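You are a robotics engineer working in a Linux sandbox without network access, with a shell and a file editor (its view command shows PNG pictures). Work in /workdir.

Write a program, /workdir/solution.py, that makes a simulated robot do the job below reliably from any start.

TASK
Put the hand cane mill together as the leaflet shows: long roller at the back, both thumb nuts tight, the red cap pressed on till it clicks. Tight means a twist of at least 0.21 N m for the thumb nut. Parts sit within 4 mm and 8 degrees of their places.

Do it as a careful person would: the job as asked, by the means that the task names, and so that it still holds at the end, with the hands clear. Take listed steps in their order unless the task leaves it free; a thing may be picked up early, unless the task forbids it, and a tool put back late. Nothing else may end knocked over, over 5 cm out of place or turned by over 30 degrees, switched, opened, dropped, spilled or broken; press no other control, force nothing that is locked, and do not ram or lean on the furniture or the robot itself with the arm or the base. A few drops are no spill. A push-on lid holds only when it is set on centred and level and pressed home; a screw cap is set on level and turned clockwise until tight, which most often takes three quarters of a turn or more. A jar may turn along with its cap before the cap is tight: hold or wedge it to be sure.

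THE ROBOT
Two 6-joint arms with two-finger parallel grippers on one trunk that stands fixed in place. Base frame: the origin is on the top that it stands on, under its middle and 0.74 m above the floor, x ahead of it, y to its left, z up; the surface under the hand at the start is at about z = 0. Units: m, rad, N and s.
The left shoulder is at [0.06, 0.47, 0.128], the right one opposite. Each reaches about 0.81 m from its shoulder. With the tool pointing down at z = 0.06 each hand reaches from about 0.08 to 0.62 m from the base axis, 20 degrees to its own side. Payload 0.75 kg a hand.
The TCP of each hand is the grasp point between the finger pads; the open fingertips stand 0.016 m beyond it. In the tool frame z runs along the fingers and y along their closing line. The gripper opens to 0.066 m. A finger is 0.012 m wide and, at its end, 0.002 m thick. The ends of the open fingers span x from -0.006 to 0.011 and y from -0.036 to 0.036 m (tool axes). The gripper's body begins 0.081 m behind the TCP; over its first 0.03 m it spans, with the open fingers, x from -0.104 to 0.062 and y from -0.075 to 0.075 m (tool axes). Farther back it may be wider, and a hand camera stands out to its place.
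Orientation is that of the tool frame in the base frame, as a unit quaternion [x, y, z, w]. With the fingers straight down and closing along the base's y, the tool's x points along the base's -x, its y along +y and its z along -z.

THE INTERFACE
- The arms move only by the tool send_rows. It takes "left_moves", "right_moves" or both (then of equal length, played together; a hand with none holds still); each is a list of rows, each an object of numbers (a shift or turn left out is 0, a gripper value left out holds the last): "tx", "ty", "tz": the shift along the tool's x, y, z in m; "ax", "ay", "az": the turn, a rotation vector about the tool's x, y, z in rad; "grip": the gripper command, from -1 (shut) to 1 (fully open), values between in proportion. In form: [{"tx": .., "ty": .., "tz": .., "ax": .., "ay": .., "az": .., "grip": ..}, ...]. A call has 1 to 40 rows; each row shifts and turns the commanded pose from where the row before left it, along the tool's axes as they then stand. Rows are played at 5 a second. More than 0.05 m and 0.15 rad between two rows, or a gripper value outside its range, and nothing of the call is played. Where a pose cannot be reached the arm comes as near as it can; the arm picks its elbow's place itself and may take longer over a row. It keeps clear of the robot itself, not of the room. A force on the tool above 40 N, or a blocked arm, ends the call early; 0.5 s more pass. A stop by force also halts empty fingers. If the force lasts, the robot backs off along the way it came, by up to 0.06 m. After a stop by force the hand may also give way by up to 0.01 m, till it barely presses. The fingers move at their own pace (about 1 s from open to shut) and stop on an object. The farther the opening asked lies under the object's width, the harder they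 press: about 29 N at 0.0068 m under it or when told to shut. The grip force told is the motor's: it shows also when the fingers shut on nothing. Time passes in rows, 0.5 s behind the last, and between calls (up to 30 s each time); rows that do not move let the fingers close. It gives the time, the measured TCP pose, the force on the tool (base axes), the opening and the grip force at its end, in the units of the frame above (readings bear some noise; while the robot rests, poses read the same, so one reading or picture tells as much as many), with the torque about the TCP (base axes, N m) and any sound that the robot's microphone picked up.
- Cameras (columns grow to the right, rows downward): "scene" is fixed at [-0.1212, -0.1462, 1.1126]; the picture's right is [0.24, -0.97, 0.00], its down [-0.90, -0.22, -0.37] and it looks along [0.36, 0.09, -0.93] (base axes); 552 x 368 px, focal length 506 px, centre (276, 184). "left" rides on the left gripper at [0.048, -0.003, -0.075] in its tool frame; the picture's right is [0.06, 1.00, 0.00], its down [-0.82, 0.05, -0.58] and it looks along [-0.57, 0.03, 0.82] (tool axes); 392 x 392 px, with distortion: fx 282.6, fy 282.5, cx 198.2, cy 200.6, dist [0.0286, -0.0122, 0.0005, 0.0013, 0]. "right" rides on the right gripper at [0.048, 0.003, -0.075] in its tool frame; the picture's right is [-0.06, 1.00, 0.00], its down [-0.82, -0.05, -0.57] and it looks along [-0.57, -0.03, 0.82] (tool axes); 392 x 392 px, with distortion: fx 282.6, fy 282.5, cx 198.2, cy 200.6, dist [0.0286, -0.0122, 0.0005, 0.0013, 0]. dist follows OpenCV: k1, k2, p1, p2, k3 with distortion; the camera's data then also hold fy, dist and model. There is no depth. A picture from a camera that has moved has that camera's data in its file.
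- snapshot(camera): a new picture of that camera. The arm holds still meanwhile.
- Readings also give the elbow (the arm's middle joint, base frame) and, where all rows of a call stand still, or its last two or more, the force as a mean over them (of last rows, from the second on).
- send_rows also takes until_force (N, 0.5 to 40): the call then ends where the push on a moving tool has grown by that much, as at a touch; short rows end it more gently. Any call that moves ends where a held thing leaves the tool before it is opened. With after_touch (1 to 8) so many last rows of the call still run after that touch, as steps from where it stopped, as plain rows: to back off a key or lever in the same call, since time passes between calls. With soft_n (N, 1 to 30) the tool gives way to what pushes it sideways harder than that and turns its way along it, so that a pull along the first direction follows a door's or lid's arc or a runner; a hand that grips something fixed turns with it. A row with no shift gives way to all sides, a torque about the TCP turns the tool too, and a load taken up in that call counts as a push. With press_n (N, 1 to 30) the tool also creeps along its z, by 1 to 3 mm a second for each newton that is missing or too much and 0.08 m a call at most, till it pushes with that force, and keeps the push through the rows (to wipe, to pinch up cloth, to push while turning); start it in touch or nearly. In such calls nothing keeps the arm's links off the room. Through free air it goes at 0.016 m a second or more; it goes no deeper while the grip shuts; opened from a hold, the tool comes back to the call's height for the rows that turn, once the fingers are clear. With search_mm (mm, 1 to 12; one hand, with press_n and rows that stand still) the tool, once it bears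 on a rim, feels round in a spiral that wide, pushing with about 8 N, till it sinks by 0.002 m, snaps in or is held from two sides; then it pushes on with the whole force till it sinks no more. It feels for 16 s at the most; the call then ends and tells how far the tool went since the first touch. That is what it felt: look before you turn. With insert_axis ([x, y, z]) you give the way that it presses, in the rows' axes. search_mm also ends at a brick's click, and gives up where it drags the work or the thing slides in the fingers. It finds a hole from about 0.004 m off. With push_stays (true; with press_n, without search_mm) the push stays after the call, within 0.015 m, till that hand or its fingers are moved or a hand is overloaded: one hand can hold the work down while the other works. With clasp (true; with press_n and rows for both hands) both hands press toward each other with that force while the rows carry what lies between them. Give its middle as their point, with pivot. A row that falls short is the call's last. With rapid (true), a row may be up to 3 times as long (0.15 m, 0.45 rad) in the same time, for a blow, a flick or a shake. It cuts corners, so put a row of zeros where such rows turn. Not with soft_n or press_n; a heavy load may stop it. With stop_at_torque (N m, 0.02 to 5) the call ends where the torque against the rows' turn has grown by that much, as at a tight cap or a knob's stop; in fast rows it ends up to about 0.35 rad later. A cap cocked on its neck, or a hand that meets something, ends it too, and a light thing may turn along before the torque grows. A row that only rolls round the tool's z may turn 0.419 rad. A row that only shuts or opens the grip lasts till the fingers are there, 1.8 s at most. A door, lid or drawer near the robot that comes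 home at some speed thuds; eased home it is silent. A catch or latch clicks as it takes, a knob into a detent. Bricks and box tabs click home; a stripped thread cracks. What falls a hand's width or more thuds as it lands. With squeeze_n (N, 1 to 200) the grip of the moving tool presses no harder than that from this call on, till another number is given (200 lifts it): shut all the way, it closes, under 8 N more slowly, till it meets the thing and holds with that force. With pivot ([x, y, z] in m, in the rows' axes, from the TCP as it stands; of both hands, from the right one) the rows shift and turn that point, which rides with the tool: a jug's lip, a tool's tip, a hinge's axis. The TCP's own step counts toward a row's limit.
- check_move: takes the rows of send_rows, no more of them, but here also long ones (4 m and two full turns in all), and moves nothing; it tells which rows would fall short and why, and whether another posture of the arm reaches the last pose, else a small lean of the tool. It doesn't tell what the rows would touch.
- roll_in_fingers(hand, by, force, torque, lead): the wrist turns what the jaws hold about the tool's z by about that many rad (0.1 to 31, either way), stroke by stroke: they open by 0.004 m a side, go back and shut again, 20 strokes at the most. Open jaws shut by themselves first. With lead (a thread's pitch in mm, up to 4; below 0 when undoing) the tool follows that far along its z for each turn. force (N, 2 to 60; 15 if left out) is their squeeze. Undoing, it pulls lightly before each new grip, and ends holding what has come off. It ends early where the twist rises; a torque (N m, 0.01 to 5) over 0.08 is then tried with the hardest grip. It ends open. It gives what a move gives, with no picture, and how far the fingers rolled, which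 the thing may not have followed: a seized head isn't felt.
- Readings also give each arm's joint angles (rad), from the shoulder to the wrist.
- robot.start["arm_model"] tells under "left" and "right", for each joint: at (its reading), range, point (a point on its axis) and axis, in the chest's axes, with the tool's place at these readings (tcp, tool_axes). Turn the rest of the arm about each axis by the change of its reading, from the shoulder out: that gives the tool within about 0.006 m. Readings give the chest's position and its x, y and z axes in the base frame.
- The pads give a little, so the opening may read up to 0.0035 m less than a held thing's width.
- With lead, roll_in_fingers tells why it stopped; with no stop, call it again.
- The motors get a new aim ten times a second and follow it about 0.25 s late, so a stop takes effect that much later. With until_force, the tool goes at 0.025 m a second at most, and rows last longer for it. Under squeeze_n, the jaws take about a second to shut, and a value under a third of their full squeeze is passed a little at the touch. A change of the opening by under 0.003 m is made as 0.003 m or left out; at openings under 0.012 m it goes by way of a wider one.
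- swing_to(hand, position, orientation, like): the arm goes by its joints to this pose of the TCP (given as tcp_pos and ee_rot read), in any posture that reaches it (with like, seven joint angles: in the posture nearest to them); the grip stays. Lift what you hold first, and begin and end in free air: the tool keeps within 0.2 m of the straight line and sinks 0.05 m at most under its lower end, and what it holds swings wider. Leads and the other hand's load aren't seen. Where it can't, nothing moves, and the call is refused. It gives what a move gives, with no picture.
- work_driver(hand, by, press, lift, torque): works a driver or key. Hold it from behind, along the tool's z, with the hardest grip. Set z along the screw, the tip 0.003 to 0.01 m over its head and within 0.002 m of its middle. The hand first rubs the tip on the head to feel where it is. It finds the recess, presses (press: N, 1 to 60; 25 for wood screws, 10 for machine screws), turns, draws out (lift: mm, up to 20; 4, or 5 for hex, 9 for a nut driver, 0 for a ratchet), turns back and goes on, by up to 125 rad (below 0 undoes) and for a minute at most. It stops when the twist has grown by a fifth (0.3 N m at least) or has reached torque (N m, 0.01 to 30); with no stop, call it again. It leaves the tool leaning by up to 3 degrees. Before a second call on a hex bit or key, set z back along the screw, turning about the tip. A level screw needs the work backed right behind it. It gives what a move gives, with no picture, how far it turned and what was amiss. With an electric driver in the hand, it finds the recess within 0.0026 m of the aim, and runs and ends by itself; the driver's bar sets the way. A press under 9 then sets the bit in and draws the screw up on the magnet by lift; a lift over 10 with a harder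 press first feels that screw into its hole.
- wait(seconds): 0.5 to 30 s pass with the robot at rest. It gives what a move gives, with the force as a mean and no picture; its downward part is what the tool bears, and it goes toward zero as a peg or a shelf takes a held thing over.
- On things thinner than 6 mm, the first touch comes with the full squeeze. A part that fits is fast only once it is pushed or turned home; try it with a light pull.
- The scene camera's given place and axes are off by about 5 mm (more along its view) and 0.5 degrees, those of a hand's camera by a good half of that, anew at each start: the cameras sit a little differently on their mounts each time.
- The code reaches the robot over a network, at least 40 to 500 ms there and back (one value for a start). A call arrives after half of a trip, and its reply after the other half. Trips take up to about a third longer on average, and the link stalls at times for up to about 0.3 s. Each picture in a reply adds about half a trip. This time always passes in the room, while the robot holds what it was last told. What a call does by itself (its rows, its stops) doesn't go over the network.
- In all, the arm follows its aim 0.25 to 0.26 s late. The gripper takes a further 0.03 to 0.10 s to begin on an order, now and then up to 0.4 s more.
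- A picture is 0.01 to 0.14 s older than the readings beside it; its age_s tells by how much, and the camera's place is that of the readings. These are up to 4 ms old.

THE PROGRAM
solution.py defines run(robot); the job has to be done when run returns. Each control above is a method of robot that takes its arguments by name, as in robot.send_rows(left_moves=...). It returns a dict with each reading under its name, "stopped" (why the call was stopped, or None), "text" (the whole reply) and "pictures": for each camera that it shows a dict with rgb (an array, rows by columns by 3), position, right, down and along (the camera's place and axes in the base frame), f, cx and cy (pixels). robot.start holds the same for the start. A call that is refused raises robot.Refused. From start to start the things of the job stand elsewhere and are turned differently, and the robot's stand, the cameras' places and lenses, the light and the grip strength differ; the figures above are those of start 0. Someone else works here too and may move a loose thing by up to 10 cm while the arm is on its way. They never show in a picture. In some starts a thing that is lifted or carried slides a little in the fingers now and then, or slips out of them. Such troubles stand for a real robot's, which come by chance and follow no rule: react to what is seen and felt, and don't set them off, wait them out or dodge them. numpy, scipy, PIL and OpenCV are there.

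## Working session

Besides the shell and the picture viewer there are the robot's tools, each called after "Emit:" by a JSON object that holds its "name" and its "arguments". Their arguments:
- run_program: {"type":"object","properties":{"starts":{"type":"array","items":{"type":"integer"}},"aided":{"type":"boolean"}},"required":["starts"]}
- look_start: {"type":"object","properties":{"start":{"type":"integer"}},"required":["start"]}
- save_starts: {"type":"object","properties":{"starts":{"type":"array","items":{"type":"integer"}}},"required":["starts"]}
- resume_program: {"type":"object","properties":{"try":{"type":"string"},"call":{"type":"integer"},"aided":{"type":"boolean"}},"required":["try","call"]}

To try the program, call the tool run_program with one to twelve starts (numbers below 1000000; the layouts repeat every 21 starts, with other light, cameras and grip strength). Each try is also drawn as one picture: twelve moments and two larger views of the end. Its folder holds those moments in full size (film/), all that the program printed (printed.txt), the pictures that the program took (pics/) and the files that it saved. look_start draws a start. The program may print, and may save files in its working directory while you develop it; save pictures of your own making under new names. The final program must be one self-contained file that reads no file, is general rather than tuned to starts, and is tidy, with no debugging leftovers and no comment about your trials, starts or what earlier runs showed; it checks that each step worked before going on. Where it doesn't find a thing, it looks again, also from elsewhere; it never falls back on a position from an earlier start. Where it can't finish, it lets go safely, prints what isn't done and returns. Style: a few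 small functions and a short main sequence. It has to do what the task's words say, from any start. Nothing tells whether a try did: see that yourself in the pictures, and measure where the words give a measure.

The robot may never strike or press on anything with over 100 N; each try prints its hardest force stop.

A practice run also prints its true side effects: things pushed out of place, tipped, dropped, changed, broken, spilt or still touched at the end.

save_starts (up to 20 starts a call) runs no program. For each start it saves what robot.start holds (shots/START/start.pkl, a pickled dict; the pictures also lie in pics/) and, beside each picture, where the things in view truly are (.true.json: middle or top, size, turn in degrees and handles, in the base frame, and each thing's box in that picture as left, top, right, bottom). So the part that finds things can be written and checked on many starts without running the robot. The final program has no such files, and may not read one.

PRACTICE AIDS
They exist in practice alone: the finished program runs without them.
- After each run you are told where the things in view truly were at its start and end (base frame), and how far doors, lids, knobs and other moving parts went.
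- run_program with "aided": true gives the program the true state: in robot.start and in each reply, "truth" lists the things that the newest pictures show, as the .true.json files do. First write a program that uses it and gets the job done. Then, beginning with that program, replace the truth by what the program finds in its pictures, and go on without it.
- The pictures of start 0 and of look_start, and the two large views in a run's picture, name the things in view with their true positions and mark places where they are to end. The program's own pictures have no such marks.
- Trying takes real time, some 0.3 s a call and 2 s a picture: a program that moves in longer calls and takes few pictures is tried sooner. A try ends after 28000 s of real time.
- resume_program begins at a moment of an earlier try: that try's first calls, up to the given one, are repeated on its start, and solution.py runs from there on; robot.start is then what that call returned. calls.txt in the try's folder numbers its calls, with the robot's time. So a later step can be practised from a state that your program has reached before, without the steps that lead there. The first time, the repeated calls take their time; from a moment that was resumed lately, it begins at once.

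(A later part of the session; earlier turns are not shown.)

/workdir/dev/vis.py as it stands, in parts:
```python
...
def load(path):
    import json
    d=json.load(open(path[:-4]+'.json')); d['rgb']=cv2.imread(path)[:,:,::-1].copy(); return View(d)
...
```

```bash
cd /workdir && cat dev/vis.py && cat dev/an9.py && cat dev/mont.py
```

```text
import numpy as np, cv2
from scipy.spatial.transform import Rotation as Rot

def frame(p=(0,0,0), R=None):
    T=np.eye(4); T[:3,3]=p
    if R is not None: T[:3,:3]=R
    return T
def turn(v): return cv2.Rodrigues(np.asarray(v,float))[0]
def rotvec(R): return Rot.from_matrix(R[:3,:3]).as_rotvec()
def nudge(d): return frame(d[:3],turn(d[3:]))
def gap(A,B):
    D=inv(A)@B; return np.r_[D[:3,3],rotvec(D)]
def inv(T): return frame(-T[:3,:3].T@T[:3,3],T[:3,:3].T)
def apply(T,P): return np.asarray(P)@T[:3,:3].T+T[:3,3]

class View:
    def __init__(s,pic):
        s.rgb=pic['rgb']; s.h,s.w=s.rgb.shape[:2]
        s.img=np.log(s.rgb.astype(np.float32)+25)
        s.f=np.array([pic['f'],pic.get('fy',pic['f'])]); s.c=np.array([pic['cx'],pic['cy']])-0.5
        s.dist=np.array(pic.get('dist',np.zeros(5)),float)
        U,_,V=np.linalg.svd(np.array([pic['right'],pic['down'],pic['along']]).T)
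        s.T=frame(pic['position'],U@V)
        s.free=np.ones((s.h,s.w),np.uint8)
    def px(s,P):
        q=P[...,:2]/np.maximum(P[...,2:],1e-3); x,y=q[...,0],q[...,1]
        r=np.minimum(x*x+y*y,1.5); k1,k2,p1,p2,_=s.dist; g=1+k1*r+k2*r*r
        return np.stack([x*g+2*p1*x*y+p2*(r+2*x*x),y*g+2*p2*x*y+p1*(r+2*y*y)],-1)*s.f+s.c
    def ray(s,uv):
        K=np.array([[s.f[0],0,s.c[0]],[0,s.f[1],s.c[1]],[0,0,1]])
        q=cv2.undistortPoints(np.asarray(uv,float).reshape(-1,1,2),K,s.dist).reshape(-1,2)
        return np.c_[q,np.ones(len(q))]
    def inside(s,uv,m=2):
        ok=(uv[:,0]>m)&(uv[:,0]<s.w-1-m)&(uv[:,1]>m)&(uv[:,1]<s.h-1-m)
        i=np.where(ok[:,None],uv+0.5,0).astype(int)
        return ok&(s.free[i[:,1],i[:,0]]>0)

def line(a,b,step):
    a,b=np.asarray(a,float),np.asarray(b,float); L=np.linalg.norm(b-a); n=max(1,int(L/step))
    return np.c_[a+np.outer((np.arange(n)+0.5)/n,b-a),np.tile((b-a)/L,(n,1))]
def ring(x,y,z,r,step):
    n=max(10,int(6.28*r/step)); a=np.arange(n)*2*np.pi/n; c,s=np.cos(a),np.sin(a)
    return np.c_[x+r*c,y+r*s,z+0*a,-s,c,0*a]
def outline(poly,z,step):
    return np.vstack([line([*a,z],[*b,z],step) for a,b in zip(poly,np.roll(poly,-1,0))])
def rect(x0,x1,y0,y1): return np.array([[x0,y0],[x1,y0],[x1,y1],[x0,y1]],float)
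def flanks(x,y,z0,z1,r,eye,step):
    d=eye[:2]-[x,y]; D=np.linalg.norm(d)
    if D<1.2*r: return np.zeros((0,6))
    a=np.arctan2(d[1],d[0])+np.array([1,-1])*np.arccos(r/D)
    return np.vstack([line([x+r*np.cos(b),y+r*np.sin(b),z0],[x+r*np.cos(b),y+r*np.sin(b),z1],step) for b in a])

CUES=np.array([[0,0,0],[-.58,-.58,-.58],[.58,.58,.58],[-1,1.2,-.2],[.8,.4,-1.2],[1.2,-.8,-.4]],np.float32)
ANY,DARK,LIGHT,GREEN,BRASS,RED=range(6)
GAM=1.0
def search(view,uv,nrm,span,cue=None):
    k=np.arange(-span-2,span+3,dtype=np.float32)
    tan=nrm[:,::-1]*[1,-1]; prof=0
    if 'lin' not in view.__dict__: view.lin=((view.rgb/255.)**GAM).astype(np.float32)
    for t in (-1,0,1):
        g=((uv+t*tan)[:,None]+k[None,:,None]*nrm[:,None]).astype(np.float32)
        prof=prof+cv2.remap(view.lin,g[...,0],g[...,1],cv2.INTER_LINEAR,borderMode=cv2.BORDER_REPLICATE)/3
    D=(prof[:,2:]-prof[:,:-2])/(GAM*prof.mean((1,2))+0.1**GAM)[:,None,None]
    d=np.linalg.norm(D,axis=2)
    if cue is not None: d=np.where(cue[:,None]>0,np.maximum((D*CUES[cue][:,None]).sum(2),0),d)
    a,b,c=d[:,:-2],d[:,1:-1],d[:,2:]
    peak=(b>=a)&(b>c)
    off=k[2:-2]+np.clip(0.5*(a-c)/np.minimum(a-2*b+c,-1e-6),-0.5,0.5)
    val=np.where(peak,np.sqrt(b)*np.exp(-0.5*(off/(0.8*span))**2),0)
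    i=val.argmax(1); j=np.arange(len(i))
    return off[j,i],np.where(val[j,i]>0,b[j,i],0)
def search_old(view,uv,nrm,span):
    """colour gradient along each normal: returns offsets and strengths"""
    k=np.arange(-span-2,span+3,dtype=np.float32)
    tan=nrm[:,::-1]*[1,-1]; prof=0
    for t in (-1,0,1):
        g=((uv+t*tan)[:,None]+k[None,:,None]*nrm[:,None]).astype(np.float32)
        prof=prof+cv2.remap(view.img,g[...,0],g[...,1],cv2.INTER_LINEAR,borderMode=cv2.BORDER_REPLICATE)
    d=np.linalg.norm(prof[:,2:]-prof[:,:-2],axis=2)/3
    a,b,c=d[:,:-2],d[:,1:-1],d[:,2:]
    peak=(b>=a)&(b>c)
    off=k[2:-2]+np.clip(0.5*(a-c)/np.minimum(a-2*b+c,-1e-6),-0.5,0.5)
    val=np.where(peak,np.sqrt(b)*np.exp(-0.5*(off/(0.8*span))**2),0)
    i=val.argmax(1); j=np.arange(len(i))
    return off[j,i],np.where(val[j,i]>0,b[j,i],0)
def project(view,T,E):
    P=apply(T,E[:,:3]); uv=view.px(P)
    t=view.px(P+1e-4*E[:,3:6]@T[:3,:3].T)-uv
    t/=np.linalg.norm(t,axis=1,keepdims=True)+1e-12
    return P,uv,t[:,::-1]*[1,-1]
def load(path):
    import json
    d=json.load(open(path[:-4]+'.json')); d['rgb']=cv2.imread(path)[:,:,::-1].copy(); return View(d)
def draw(view,uvs,scale=3,cols=((0,255,255),(255,0,255),(255,255,0),(0,0,255),(0,255,0),(255,128,0))):
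    im=cv2.resize(view.rgb[:,:,::-1],None,fx=scale,fy=scale,interpolation=cv2.INTER_CUBIC)
    for k,uv in enumerate(uvs):
        for u,v in uv:
            if abs(u)<1e4 and abs(v)<1e4: cv2.circle(im,(int((u+0.5)*scale),int((v+0.5)*scale)),1 if scale>=2 else 0,cols[k%len(cols)],-1)
    return im

class Rod:
    def __init__(s,r,z0,z1,x=0,y=0,show='tbs'): s.r,s.z0,s.z1,s.x,s.y,s.show=r,z0,z1,x,y,show
    def edges(s,eye,step):
        E=[np.zeros((0,6))]
        if 't' in s.show: E.append(ring(s.x,s.y,s.z1,s.r,step))
        if 'b' in s.show: E.append(ring(s.x,s.y,s.z0,s.r,step))
        if 's' in s.show: E.append(flanks(s.x,s.y,s.z0,s.z1,s.r,eye,step))
        return np.vstack(E)
    def hides(s,eye,P,pad):
        d=P-eye; o=eye[:2]-[s.x,s.y]
        a=(d[:,:2]**2).sum(1)+1e-12; b=d[:,:2]@o; q=b*b-a*(o@o-(s.r+pad)**2)
        w=np.sqrt(np.maximum(q,0)); dz=np.where(abs(d[:,2])<1e-9,1e-9,d[:,2])
        u,v=(s.z0-pad-eye[2])/dz,(s.z1+pad-eye[2])/dz
        return (q>0)&(np.maximum(np.maximum((-b-w)/a,np.minimum(u,v)),0)<np.minimum(np.minimum((w-b)/a,np.maximum(u,v)),1))
class Slab:
    def __init__(s,poly,z0,z1,show='tbs'):
        s.poly,s.z0,s.z1,s.show=np.asarray(poly,float),z0,z1,show
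        e=np.roll(s.poly,-1,0)-s.poly; n=np.c_[e[:,1],-e[:,0]]/np.linalg.norm(e,axis=1)[:,None]
        s.n=np.vstack([np.c_[n,0*n[:,0]],[0,0,1],[0,0,-1]]); s.d=np.r_[(n*s.poly).sum(1),z1,-z0]
    def edges(s,eye,step):
        E=[np.zeros((0,6))]
        if 't' in s.show: E.append(outline(s.poly,s.z1,step))
        if 'b' in s.show: E.append(outline(s.poly,s.z0,step))
        if 's' in s.show: E+=[line([*a,s.z0],[*a,s.z1],step) for a in s.poly]
        return np.vstack(E)
    def hides(s,eye,P,pad):
        den=(P-eye)@s.n.T; den=np.where(abs(den)<1e-9,1e-9,den); t=(s.d+pad-s.n@eye)/den
        return np.maximum(np.where(den<0,t,0).max(1),0)<np.minimum(np.where(den>0,t,1).min(1),1)
class Mark:
    def __init__(s,fn): s.fn=fn
    def edges(s,eye,step): return s.fn(step)
    def hides(s,eye,P,pad): return np.zeros(len(P),bool)
def Ring(r,z,x=0,y=0): return Mark(lambda step: ring(x,y,z,r,step))
def Outline(poly,z): return Mark(lambda step: outline(np.asarray(poly),z,step))

def visible(view,model,T,step,E=None):
    eye=inv(T)[:3,3]
    E=alledges(model,eye,step)
    ok=np.ones(len(E),bool)
    for m in model:
        if 'o' not in getattr(m,'show',''): ok&=~m.hides(eye,E[:,:3],-1.5e-4)
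    P,uv,n=project(view,T,E)
    return E,ok&view.inside(uv)&(P[:,2]>0.02)

def bundle(views,Ts,make,G,keys,spans=(5,3,2),sig=None,verbose=True,steppx=3):
    """joint fit of model dimensions and one pose a view"""
    from scipy.optimize import least_squares
    G=dict(G); Ts=list(Ts)
    for span in spans:
        obs=[]
        for v,T in zip(views,Ts):
            step=steppx*np.linalg.norm(T[:3,3])/v.f[0]
            E,ok=visible(v,make(G),T,step)
            P,uv,n=project(v,T,E); off,st=search(v,uv,n,span,E[:,6].astype(int))
            ok&=st>0.05
            eye=inv(T)[:3,3]; dE=[]
            for k in keys:
                for e in (1e-7,-1e-7):
                    g=dict(G); g[k]+=e; E2=alledges(make(g),eye,step)
                    if len(E2)==len(E): break
                dE.append((E2[:,:3]-E[:,:3])[ok]/e)
            obs.append((E[ok,:3],np.array(dE).reshape(len(keys),-1,3),(uv+off[:,None]*n)[ok],n[ok]))
        nk=len(keys)
        def res(x):
            r=[]
            for i,(v,T,(P,dE,uv,n)) in enumerate(zip(views,Ts,obs)):
                d=x[nk+6*i:][:6]
                r.append(((v.px(apply(T@nudge(d),P+np.tensordot(x[:nk],dE,1)))-uv)*n).sum(1))
                r.append(d/(sig if sig is not None else [.02,.02,.02,.1,.1,.1]))
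            r.append(x[:nk]/0.003)
            return np.concatenate(r)
        o=least_squares(res,np.zeros(nk+6*len(views)),loss='cauchy',f_scale=0.4,x_scale=0.001,max_nfev=15)
        for j,k in enumerate(keys): G[k]+=o.x[j]
        Ts=[T@nudge(o.x[nk+6*i:][:6]) for i,T in enumerate(Ts)]
        if verbose: print(span,'med',np.median(abs(o.fun)).round(3),{k:round(G[k]*1000,2) for k in keys})
    return G,Ts
def show(view,model,T,scale=2):
    E,ok=visible(view,model,T,4*np.linalg.norm(T[:3,3])/view.f[0])
    return draw(view,[project(view,T,E[ok])[1]],scale)
def mask_dark(v):
    g=v.rgb.astype(int); m=((g.max(2)<75)&(g[...,1]-g[...,0]<8)).astype(np.uint8)
    m=cv2.morphologyEx(m,cv2.MORPH_OPEN,np.ones((5,5),np.uint8))
    n,lab=cv2.connectedComponents(m); keep=np.isin(lab,[l for l in set(lab[200:,0])|set(lab[200:,-1]) if l])
    v.free=1-cv2.dilate(keep.astype(np.uint8),np.ones((9,9),np.uint8))

def edge_maps(view,blur):
    """edge strength for eight directions of the normal"""
    key=('maps',blur)
    if key not in view.__dict__.setdefault('cache',{}):
        g=cv2.GaussianBlur(view.img,(0,0),0.8)
        gx,gy=cv2.Sobel(g,cv2.CV_32F,1,0,scale=0.25),cv2.Sobel(g,cv2.CV_32F,0,1,scale=0.25)
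        xx,yy,xy=[cv2.GaussianBlur((a*b).sum(2),(0,0),0.8) for a,b in((gx,gx),(gy,gy),(gx,gy))]
        maps=[]
        for a in np.arange(8)*np.pi/8:
            c,s=np.cos(a),np.sin(a); m=c*c*xx+s*s*yy+2*c*s*xy
            m=np.sqrt(np.maximum(m,0))-2*np.sqrt(np.maximum(xx+yy-m,0))
            m=np.clip((m-0.02)/0.12,0,1)*view.free
            maps.append(cv2.GaussianBlur(m.astype(np.float32),(0,0),blur))
        view.cache[key]=np.array(maps)
    return view.cache[key]
def slide(view,model,T,span,blur=1.5):
    """turns the pose about the camera to where the outline meets most edges"""
    E,ok=visible(view,model,T,4*np.linalg.norm(T[:3,3])/view.f[0])
    if ok.sum()<10: return T
    P,uv,n=project(view,T,E[ok]); b=np.round(np.arctan2(n[:,1],n[:,0])*8/np.pi).astype(int)%8
    M=np.pad(edge_maps(view,blur),((0,0),(span,span),(span,span))); S=0
    for k,(u,v) in zip(b,np.round(uv).astype(int)): S=S+M[k,v:v+2*span+1,u:u+2*span+1]
    j,i=np.unravel_index(S.argmax(),S.shape)
    a,c=view.ray([uv.mean(0),uv.mean(0)+[i-span,j-span]])
    return frame(R=turn(np.cross(a,c)/np.linalg.norm(a)/np.linalg.norm(c)))@T
def fit(view,model,T0,sigma,spans=(6,4,2,2),start=None):
    T=T0 if start is None else start; W=np.diag(1/np.asarray(sigma,float)**2)
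    for span in spans:
        E,ok=visible(view,model,T,3*np.linalg.norm(T[:3,3])/view.f[0]); E=E[ok]
        if len(E)<10: return T,0,0
        P,uv,n=project(view,T,E); off,st=search(view,uv,n,span,E[:,6].astype(int)); goal=uv+off[:,None]*n
        w0=np.clip((st-0.04)/0.1,0,1)
        J=np.stack([((view.px(apply(T@nudge(d),E[:,:3]))-uv)*n).sum(1)/1e-6 for d in np.eye(6)*1e-6],1)
        d=np.zeros(6); g=gap(T0,T)
        for c in (0.6*span,0.35*span,0.25*span,0.25*span):
            r=off-J@d; w=w0/(1+(r/c)**2)**2/c**2*0.25
            d=np.linalg.solve(J.T@(w[:,None]*J)+W,J.T@(w*off)-W@g)
        T=T@nudge(d)
    return T,float(np.mean(w0*(abs(off-J@d)<0.8))),len(E)
mm=1e-3
FOOT=[Slab(rect(-.135,.135,-.0611,.0611),0,.026,''),Outline(rect(-.135,.135,-.0611,.0611),.0307),Outline(rect(-.1302,.1302,-.0564,.0564),.0307),
      Ring(.01125,.026,.03985,-.00036),Ring(.01125,.026,-.03985,-.00036),Ring(.01125,.026,0,.02268),Ring(.0171,.026,0,-.033),
      Rod(.0039,.026,.117,.1053,.0113,'s'),Rod(.0039,.026,.117,-.1053,.0113,'s')]

def alledges(model,eye,step):
    out=[]
    for m in model:
        E=m.edges(eye,step); cue=getattr(m,'cue',0); c=np.zeros(len(E))
        if cue and len(E):
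            mid=E[:,:3].mean(0) if isinstance(m,Mark) else m.middle()
            side=np.cross(E[:,:3]-eye,E[:,3:6]); side/=np.linalg.norm(side,axis=1,keepdims=True)
            sg=np.sign(((mid-E[:,:3])*side).sum(1)); E[:,3:6]*=-sg[:,None]; c[:]=cue
            if not isinstance(m,Mark):
                sil=~m.hides(eye,eye+3*(E[:,:3]-1e-4*side*sg[:,None]-eye),0); c*=sil
                if 'o' in m.show: c[~sil]=-1
        out.append(np.c_[E,c][c>=0])
    return np.vstack(out)
Slab.middle=lambda s: np.r_[s.poly.mean(0),(s.z0+s.z1)/2]
Rod.middle=lambda s: np.array([s.x,s.y,(s.z0+s.z1)/2])
def cued(m,c): m.cue=c; return m
def foot(g):
    return [cued(Slab(rect(-g['L'],g['L'],-g['W'],g['W']),g['z0'],g['zr'],'tbso'),GREEN),
      *[cued(Ring(r,g['zf'],x,y),DARK) for r,x,y in((g['rh'],g['hx'],g['hy']),(g['rh'],-g['hx'],g['hy']),(g['rh'],0,g['by']),(g['rc'],0,g['cy']))],
      Rod(g['rs'],g['zf'],.117,g['sx'],g['sy'],'s'),Rod(g['rs'],g['zf'],.117,-g['sx'],g['sy'],'s')]
GF=dict(L=.135,W=.0611,z0=0,zr=.0307,zf=.026,rh=.01125,rc=.0171,hx=.03985,hy=-.00036,by=.02268,cy=-.033,rs=.0039,sx=.1053,sy=.0113)
from kin import *
from mont import mont
import pickle
from scipy.optimize import least_squares
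np.set_printoptions(precision=2,suppress=True,linewidth=200)
M=pickle.load(open('M.pkl','rb')); items=[i for i in pickle.load(open('/tmp/fing.pkl','rb')) if i[3]>0.003]
g0=np.array([-.005,0,.016, .005,0,.016, -.016,.002, .0015, .014,.014])
def edges(g,w):
    E=[]
    for s in(1,-1):
        P=lambda x,y,z: np.array([x,s*(w/2+y),z])
        A,B=P(*g[:3]),P(*g[3:6]); A2=P(g[6],g[7],-0.02); C=P(g[3],g[8],g[5]); C2=P(g[9],g[10],-0.004)
        for a,b,n in((A2,A,16),(A,B,8),(C,C2,12)):
            t=(np.arange(n)+1)/(n+1); E.append(np.c_[a+np.outer(t,b-a),np.tile(s*(b-a)/np.linalg.norm(b-a),(n,1)),np.full(n,DARK)])
    return np.vstack(E)
keys=sorted(set(i[0] for i in items)); d={k:np.zeros(6) for k in keys}
def pose(h,x): return inv(M[h]@nudge(x))
def measure(v,T,E,span):
    P,uv,n=project(v,T,E); off,st=search(v,uv,n,span,E[:,6].astype(int)); return uv+off[:,None]*n,n,(st>0.15)&v.inside(uv)
v=items[0][2]
if (measure(v,pose('left',d['0left']),edges(g0,.066),20)[2].mean()<0.5):
    _e=edges
    edges=lambda g,w:_e(g,w)*[1,1,1,-1,-1,-1,1]
g=g0.copy()
for it,span in enumerate((30,15,6,3,2)):
    obs=[measure(v,pose(h,d[k]),edges(g,w),span) for k,h,v,w in items]
    def one(i,g,x):
        k,h,v,w=items[i]; uv,n,ok=obs[i]
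        return (((v.px(apply(pose(h,x),edges(g,w)[:,:3]))-uv)*n).sum(1))[ok]
    N=len(g)+6*len(keys); x=np.r_[g,np.concatenate([d[k] for k in keys])]
    W=1/np.r_[[.003 if it>0 else 1e-5]*len(g),np.tile([.003,.003,.004,.004,.004,.004],len(keys))]**2; x0=np.r_[g0,np.zeros(N-len(g))]
    for _ in range(4):
        H=np.diag(W); b=-W*(x-x0); R=[]
        for i,(k,h,v,w) in enumerate(items):
            idx=np.r_[np.arange(len(g)),len(g)+6*keys.index(k)+np.arange(6)]; y=x[idx]
            f=lambda y: one(i,y[:len(g)],y[len(g):]); r=f(y); J=np.stack([(f(y+e)-r)/1e-6 for e in np.eye(len(y))*1e-6],1)
            c=span/5; ww=1/(1+(r/c)**2)/c**2; H[np.ix_(idx,idx)]+=J.T@(ww[:,None]*J); b[idx]-=J.T@(ww*r); R.append(r)
        x=x+np.linalg.solve(H,b)
    g=x[:len(g)]; d={k:x[len(g)+6*i:][:6] for i,k in enumerate(keys)}
    print(span,np.median(abs(np.concatenate(R))),g*1000)
D=np.array([d[k] for k in keys]); print(D.mean(0)*1000,D.std(0)*1000)
for s in(2,10,4,12):
    for h in('left','right'): print(s,h,d[f'{s}{h}'][:3]*1000,np.degrees(d[f'{s}{h}'][3:]))
pickle.dump((g,d),open('fing.pkl','wb'))
mont([draw(v,[project(v,pose(h,d[k]),edges(g,w))[1]],2)[150:650] for k,h,v,w in items[38:44]],cols=3,scale=0.8)
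import cv2, numpy as np, sys, glob
def mont(files,out='/tmp/a.png',cols=4,scale=1.0,flip=True):
    ims=[]
    for f in files:
        im=cv2.imread(f) if isinstance(f,str) else f
        if flip and im.shape[0]==im.shape[1]: im=im[::-1,::-1].copy()
        im=cv2.resize(im,None,fx=scale,fy=scale,interpolation=cv2.INTER_CUBIC)
        if isinstance(f,str): cv2.putText(im,f.split('/')[-1][:-4],(4,14),0,0.5,(0,255,255),1)
        ims.append(im)
    H=max(i.shape[0] for i in ims);W=max(i.shape[1] for i in ims)
    ims=[cv2.copyMakeBorder(i,0,H-i.shape[0],0,W-i.shape[1],0) for i in ims]
    while len(ims)%cols: ims.append(ims[0]*0)
    cv2.imwrite(out,np.vstack([np.hstack(ims[i:i+cols]) for i in range(0,len(ims),cols)]))
if __name__=='__main__':
    mont(sys.argv[3:],cols=int(sys.argv[1]),scale=float(sys.argv[2]))
```

View /workdir/start0/pics/000_scene.png

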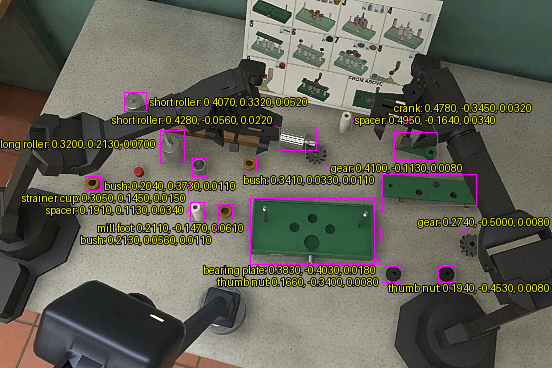

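```bash
cd /workdir && P=runs/005_start0/pics; python3 dev/mont.py 4 1.2 $P/030_right.png $P/032_right.png $P/037_right.png $P/040_right.png $P/045_right.png $P/047_right.png $P/052_right.png $P/056_right.png $P/059_right.png $P/064_right.png $P/066_right.png $P/071_right.png; cp /tmp/a.png /tmp/b.png;  python3 dev/mont.py 4 1.2 $P/077_left.png $P/080_left.png $P/082_left.png $P/084_left.png $P/089_left.png $P/092_left.png $P/108_left.png $P/113_left.png $P/116_left.png $P/101_left.png $P/104_left.png; cat shots/0/pics/*scene*.true.json | head -c 3000
```

```text
{"time_s": 0.0, "things": [{"name": "mill foot", "centre": [0.211, -0.147, 0.061], "size": [0.27, 0.138, 0.121], "yaw": -79.0, "tilt": 0, "foot_top_z": [0.0, 0.121], "box": [250, 198, 374, 264]}, {"name": "bush", "centre": [0.204, 0.373, 0.011], "size": [0.032, 0.032, 0.022], "yaw": -154.0, "tilt": 0, "foot_top_z": [0.0, 0.023], "box": [85, 176, 100, 190]}, {"name": "long roller", "centre": [0.32, 0.213, 0.07], "size": [0.044, 0.044, 0.139], "yaw": -108.0, "tilt": 0, "foot_top_z": [0.0, 0.14], "box": [160, 130, 184, 163]}, {"name": "bush", "centre": [0.341, 0.033, 0.011], "size": [0.032, 0.032, 0.022], "yaw": -166.0, "tilt": 0, "foot_top_z": [0.0, 0.023], "box": [243, 157, 256, 171]}, {"name": "short roller", "centre": [0.407, 0.332, 0.052], "size": [0.044, 0.044, 0.104], "yaw": -135.0, "tilt": 0, "foot_top_z": [0.0, 0.104], "box": [124, 92, 146, 111]}, {"name": "gear", "centre": [0.41, -0.113, 0.008], "size": [0.052, 0.052, 0.015], "yaw": -144.0, "tilt": 0, "foot_top_z": [0.0, 0.015], "box": [305, 143, 327, 165]}, {"name": "bush", "centre": [0.213, 0.056, 0.011], "size": [0.032, 0.032, 0.022], "yaw": -115.0, "tilt": 0, "foot_top_z": [0.0, 0.023], "box": [218, 204, 232, 219]}, {"name": "short roller", "centre":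 [0.428, -0.056, 0.022], "size": [0.044, 0.044, 0.104], "yaw": 0.0, "tilt": 90, "foot_top_z": [-0.009, 0.052], "box": [279, 127, 316, 150]}, {"name": "gear", "centre": [0.274, -0.5, 0.008], "size": [0.052, 0.052, 0.015], "yaw": 49.0, "tilt": 0, "foot_top_z": [0.0, 0.015], "box": [459, 233, 477, 257]}, {"name": "spacer", "centre": [0.191, 0.113, 0.034], "size": [0.022, 0.022, 0.069], "yaw": 53.0, "tilt": 0, "foot_top_z": [0.0, 0.069], "box": [190, 202, 204, 221]}, {"name": "spacer", "centre": [0.495, -0.164, 0.034], "size": [0.022, 0.022, 0.069], "yaw": -107.0, "tilt": 0, "foot_top_z": [0.0, 0.069], "box": [339, 111, 351, 133]}, {"name": "strainer cup", "centre": [0.305, 0.145, 0.015], "size": [0.032, 0.032, 0.03], "yaw": 32.0, "tilt": 0, "foot_top_z": [0.0, 0.03], "box": [192, 158, 207, 176]}, {"name": "bearing plate", "centre": [0.383, -0.403, 0.018], "size": [0.246, 0.054, 0.008], "yaw": -81.0, "tilt": 0, "foot_top_z": [0.014, 0.022], "box": [382, 174, 476, 205]}, {"name": "crank", "centre": [0.478, -0.345, 0.032], "size": [0.101, 0.028, 0.063], "yaw": 88.0, "tilt": 0, "foot_top_z": [0.0, 0.063], "box": [394, 132, 437, 160]}, {"name": "thumb nut", "centre": [0.166, -0.34, 0.008], "size": [0.032, 0.032, 0.016], "yaw": 121.0, "tilt": 0, "foot_top_z": [0.0, 0.016], "box": [385, 266, 401, 282]}, {"name": "thumb nut", "centre": [0.194, -0.453, 0.008], "size": [0.032, 0.032, 0.016], "yaw": 106.0, "tilt": 0, "foot_top_z": [0.0, 0.016], "box": [438, 266, 455, 282]}]}
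```

View /tmp/b.png

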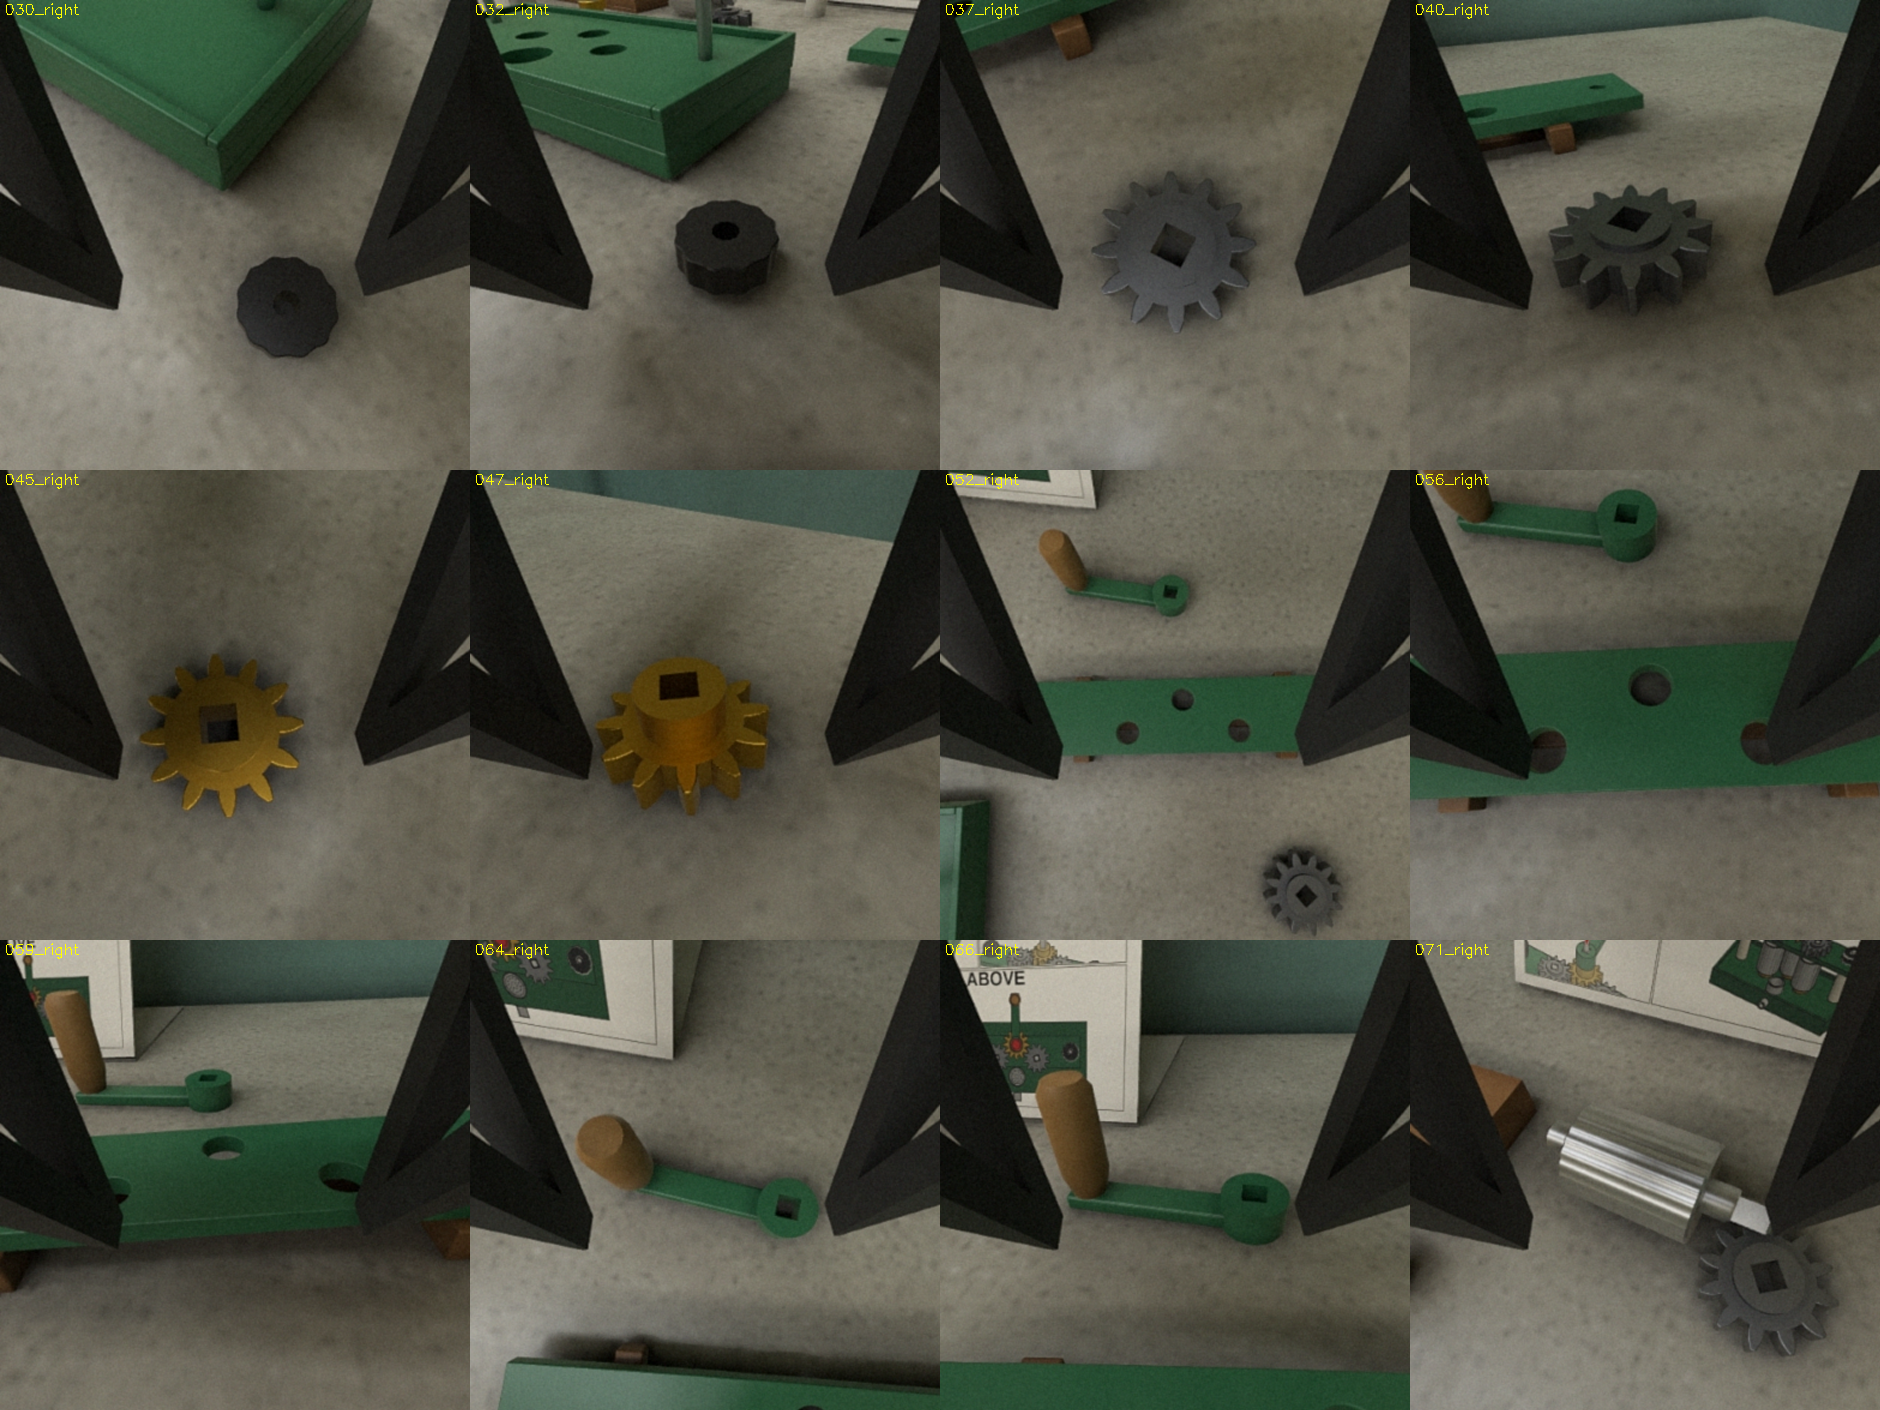

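View /tmp/a.png

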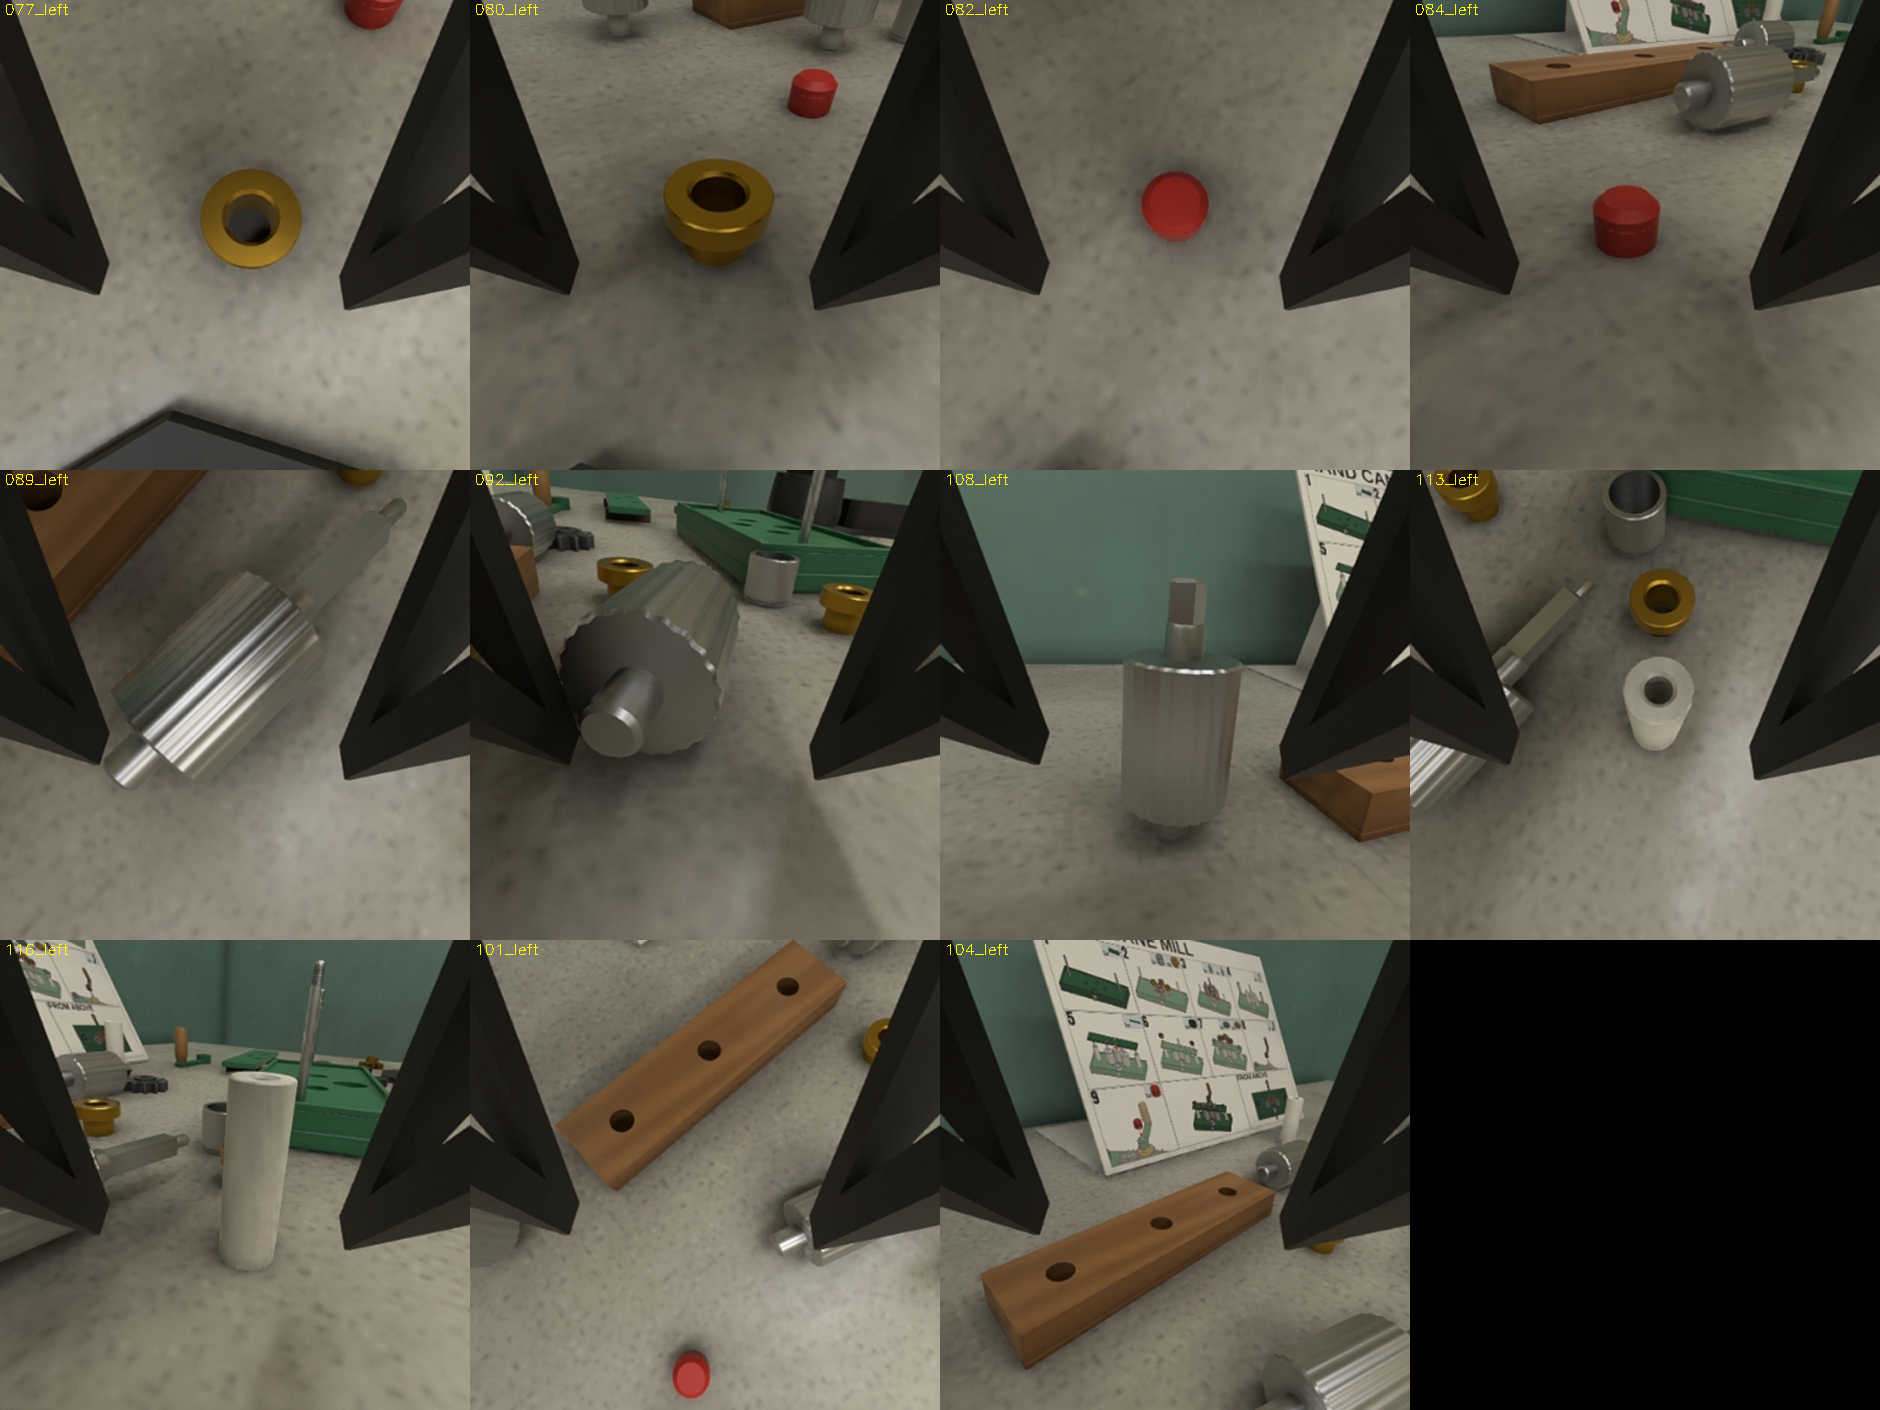

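```bash
cd /workdir && cat > dev/lay.py <<'EOF'
import json,glob,pickle,numpy as np
SH={'L':np.array([0.06,0.47]),'R':np.array([0.06,-0.47])}
def things(s):
    out=[]
    fs=sorted(glob.glob(f'/workdir/shots/{s}/pics/*.true.json'),key=lambda f:'scene' not in f)
    for f in fs:
        for t in json.load(open(f))['things']:
            if not any(t['name']==o['name'] and np.linalg.norm(np.subtract(t['centre'],o['centre']))<0.005 for o in out): out.append(t)
    return out
if __name__=='__main__':
  for s in range(20):
    T=things(s); f=[t for t in T if t['name']=='mill foot'][0]; c=np.array(f['centre'][:2])
    d={h:np.linalg.norm(c-SH[h]) for h in SH}
    st=pickle.load(open(f'shots/{s}/start.pkl','rb'))
    o=f"{s:2d} foot {c} {f['yaw']:.0f} L{d['L']:.2f} R{d['R']:.2f} |"
    for t in sorted(T,key=lambda t:t['name']):
        if t is f: continue
        p=np.array(t['centre'][:2]); e={h:np.linalg.norm(p-SH[h]) for h in SH}
        h=min(SH,key=lambda h:max(e[h],d[h])); m=max(e[h],d[h])
        o+=f" {t['name'].replace('short ','s').replace('long ','l').replace('strainer ','').replace('bearing ','').replace('thumb ','').replace('drive ','d')[:3]}{'*' if t['tilt']>20 else ''}{h}{e[h]*100:.0f}"
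    print(o)
EOF
python3 dev/lay.py; python3 - <<'EOF'
import pickle
for s in (0,5,9,13):
    st=pickle.load(open(f'/workdir/shots/{s}/start.pkl','rb'))
    print(st['left_tcp_pos'],st['left_ee_rot'],st['chest position'],st['arm_model']['left']['joints'][0] if 'joints' in st['arm_model']['left'] else list(st['arm_model']['left'].items())[:1])
EOF
```

```text
 0 foot [ 0.211 -0.147] -79 L0.64 R0.36 | plaR33 busL17 busR58 busR55 craR44 geaR50 geaR22 lroL37 sroL37 sro*R55 spaR60 spaR53 cupL41 nutR17 nutR14
 1 foot [ 0.212 -0.112] -84 L0.60 R0.39 | plaR38 busR54 busL34 busR58 craR15 dgeR24 geaR48 geaR31 lro*L46 sroL41 sro*L31 spaL22 spaL58 cupR53 nutR16
 2 foot [0.266 0.056] -94 L0.46 R0.56 | plaR36 busR54 busL27 busL14 craR23 dgeR29 geaR36 geaR20 lroL43 sroL50 sroL27 spaL32 spaL24 cupL54 nutR43
 3 foot [ 0.136 -0.05 ] -91 L0.53 R0.43 | plaR37 busL39 busL23 busL31 craR30 dgeR42 geaR48 geaR16 lroL40 sro*L43 sroL57 spaL47 spaL37 cupL18 nutR38
 4 foot [ 0.27  -0.034] -96 L0.55 R0.48 | plaR34 busL25 busL34 busL14 craR48 dgeR43 geaR30 lroL54 sroL51 sroL57 spaR63 spaR59 cupL22 nutR23 nutR20
 5 foot [ 0.195 -0.002] -109 L0.49 R0.49 | plaR44 busL30 busL60 busL21 craR19 dgeR54 geaR14 geaR26 lroL55 sroL26 sro*L51 spaL28 spaL46 cupL25 nutR29
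 6 foot [ 0.203 -0.033] -57 L0.52 R0.46 | plaR41 busL57 busL57 busL28 craR26 dgeR54 geaR26 geaR34 lroL20 sroL30 sroL36 spaL49 spaL20 cupL54 nutR28
 7 foot [0.195 0.151] -77 L0.35 R0.64 | plaR43 busL58 busL25 busL16 craR31 dgeR50 geaL58 geaR16 lroL49 sro*L45 sroL50 spa*L49 spaL35 cupL47 nutL58
 8 foot [ 0.223 -0.117] -83 L0.61 R0.39 | plaR36 busL54 busR53 busL35 craR14 dgeR20 geaR36 lroL44 sroL29 sro*R60 spaR55 spaR47 cupL25 nutR25 nutR31
 9 foot [ 0.229 -0.057] -66 L0.55 R0.45 | plaR38 busR43 busL17 busL54 craR27 dgeR26 geaR30 geaR15 lroL45 sroL40 sroL58 spaL32 spaL28 cupL48 nutR27
10 foot [0.209 0.06 ] -87 L0.44 R0.55 | plaR43 busL42 busL52 busL30 craR18 dgeR23 geaL56 geaR33 lro*L45 sro*L56 sroL42 spaL22 spaL22 cupL18 nutR37
11 foot [ 0.257 -0.112] -90 L0.61 R0.41 | plaR28 busR60 busL13 busL40 craR22 dgeR52 geaR15 geaR33 lroL32 sroL31 sroL50 spaR53 spaR51 cupL31 nutR29
12 foot [0.208 0.029] -86 L0.47 R0.52 | plaR40 busL42 busL24 busL43 craR17 dgeR38 geaR58 geaR16 lroL48 sroL35 sroL41 spaL58 spaR51 cupL21 nutR35
13 foot [ 0.134 -0.182] 9 L0.66 R0.30 | plaR31 busR46 busR63 busL30 craR15 dgeR37 geaR22 geaR19 lro*L58 sro*L44 sroR59 spaR49 spaL29 cupR61 nutR14
14 foot [ 0.246 -0.123] 90 L0.62 R0.39 | plaR38 busR52 busL50 busR56 craR22 dgeR27 geaR47 geaR18 lroL54 sroL32 sroR57 spaR58 spaR49 cupL21 nutR24
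15 foot [0.234 0.077] -105 L0.43 R0.57 | plaR40 busL23 busL59 busL56 craR28 dgeR20 geaR20 geaR15 lroL46 sroL29 sroL40 spaL49 spaL27 cupL21 nutR38
16 foot [ 0.168 -0.124] -89 L0.60 R0.36 | plaR34 busL24 busR53 busR59 craR18 dgeR44 geaR50 geaR27 lroL51 sroL44 sroL55 spaL58 spaR53 cupL27 nutR40
17 foot [0.381 0.024] 78 L0.55 R0.59 | plaR41 busL29 busL51 busL47 craR18 dgeR26 geaR29 geaR18 lroL42 sroL23 sroL48 spaL37 spaL19 cupL32 nutR39
18 foot [0.22 0.06] 126 L0.44 R0.55 | plaR38 busR42 busL41 busL51 craR23 dgeR48 geaR18 geaR13 lroL39 sroL29 sroL50 spaR59 spaL50 cupL22 nutR33
19 foot [0.234 0.118] 99 L0.39 R0.61 | plaR40 busR55 busL18 busL49 craR22 dgeR25 geaL59 geaR46 lroL53 sro*L26 sroL48 spaL44 spaL39 cupL30 nutR34
[0.2878, 0.0212, 0.2193] [0.001, 1.0, 0.007, -0.003] [-0.0001, -0.0001, 0.1282] [('at', [1.10113, 0.58853, 0.0, 0.73129, 0.00035, 1.83836, 1.09764])]
[0.3166, 0.1559, 0.222] [0.002, 1.0, 0.005, -0.004] [0.0, -0.0001, 0.128] [('at', [0.8861, 0.16738, 0.0, 1.37741, 0.00035, 1.61146, 0.88139])]
[0.3629, 0.2062, 0.2214] [0.002, 1.0, 0.006, -0.005] [-0.0, 0.0, 0.1281] [('at', [0.7175, 0.15516, 0.0, 1.39644, -0.00105, 1.60692, 0.71262])]
[0.2876, 0.0119, 0.22] [0.003, 1.0, 0.008, -0.004] [0.0, -0.0001, 0.1278] [('at', [1.11003, 0.64874, 0.0, 0.62134, 0.00052, 1.88949, 1.1041])]
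```

```bash
cd /workdir && ls shots/3 shots/3/pics; python3 dev/mont.py 3 1.15 $(for s in 1 3 5 7 9 11 13 15 17; do ls shots/$s/pics/*scene.png | head -1; done)
```

```text
shots/3:
pics
start.pkl

shots/3/pics:
000_left.json
000_left.png
000_left.true.json
000_right.json
000_right.png
000_right.true.json
000_scene.json
000_scene.png
000_scene.true.json
```

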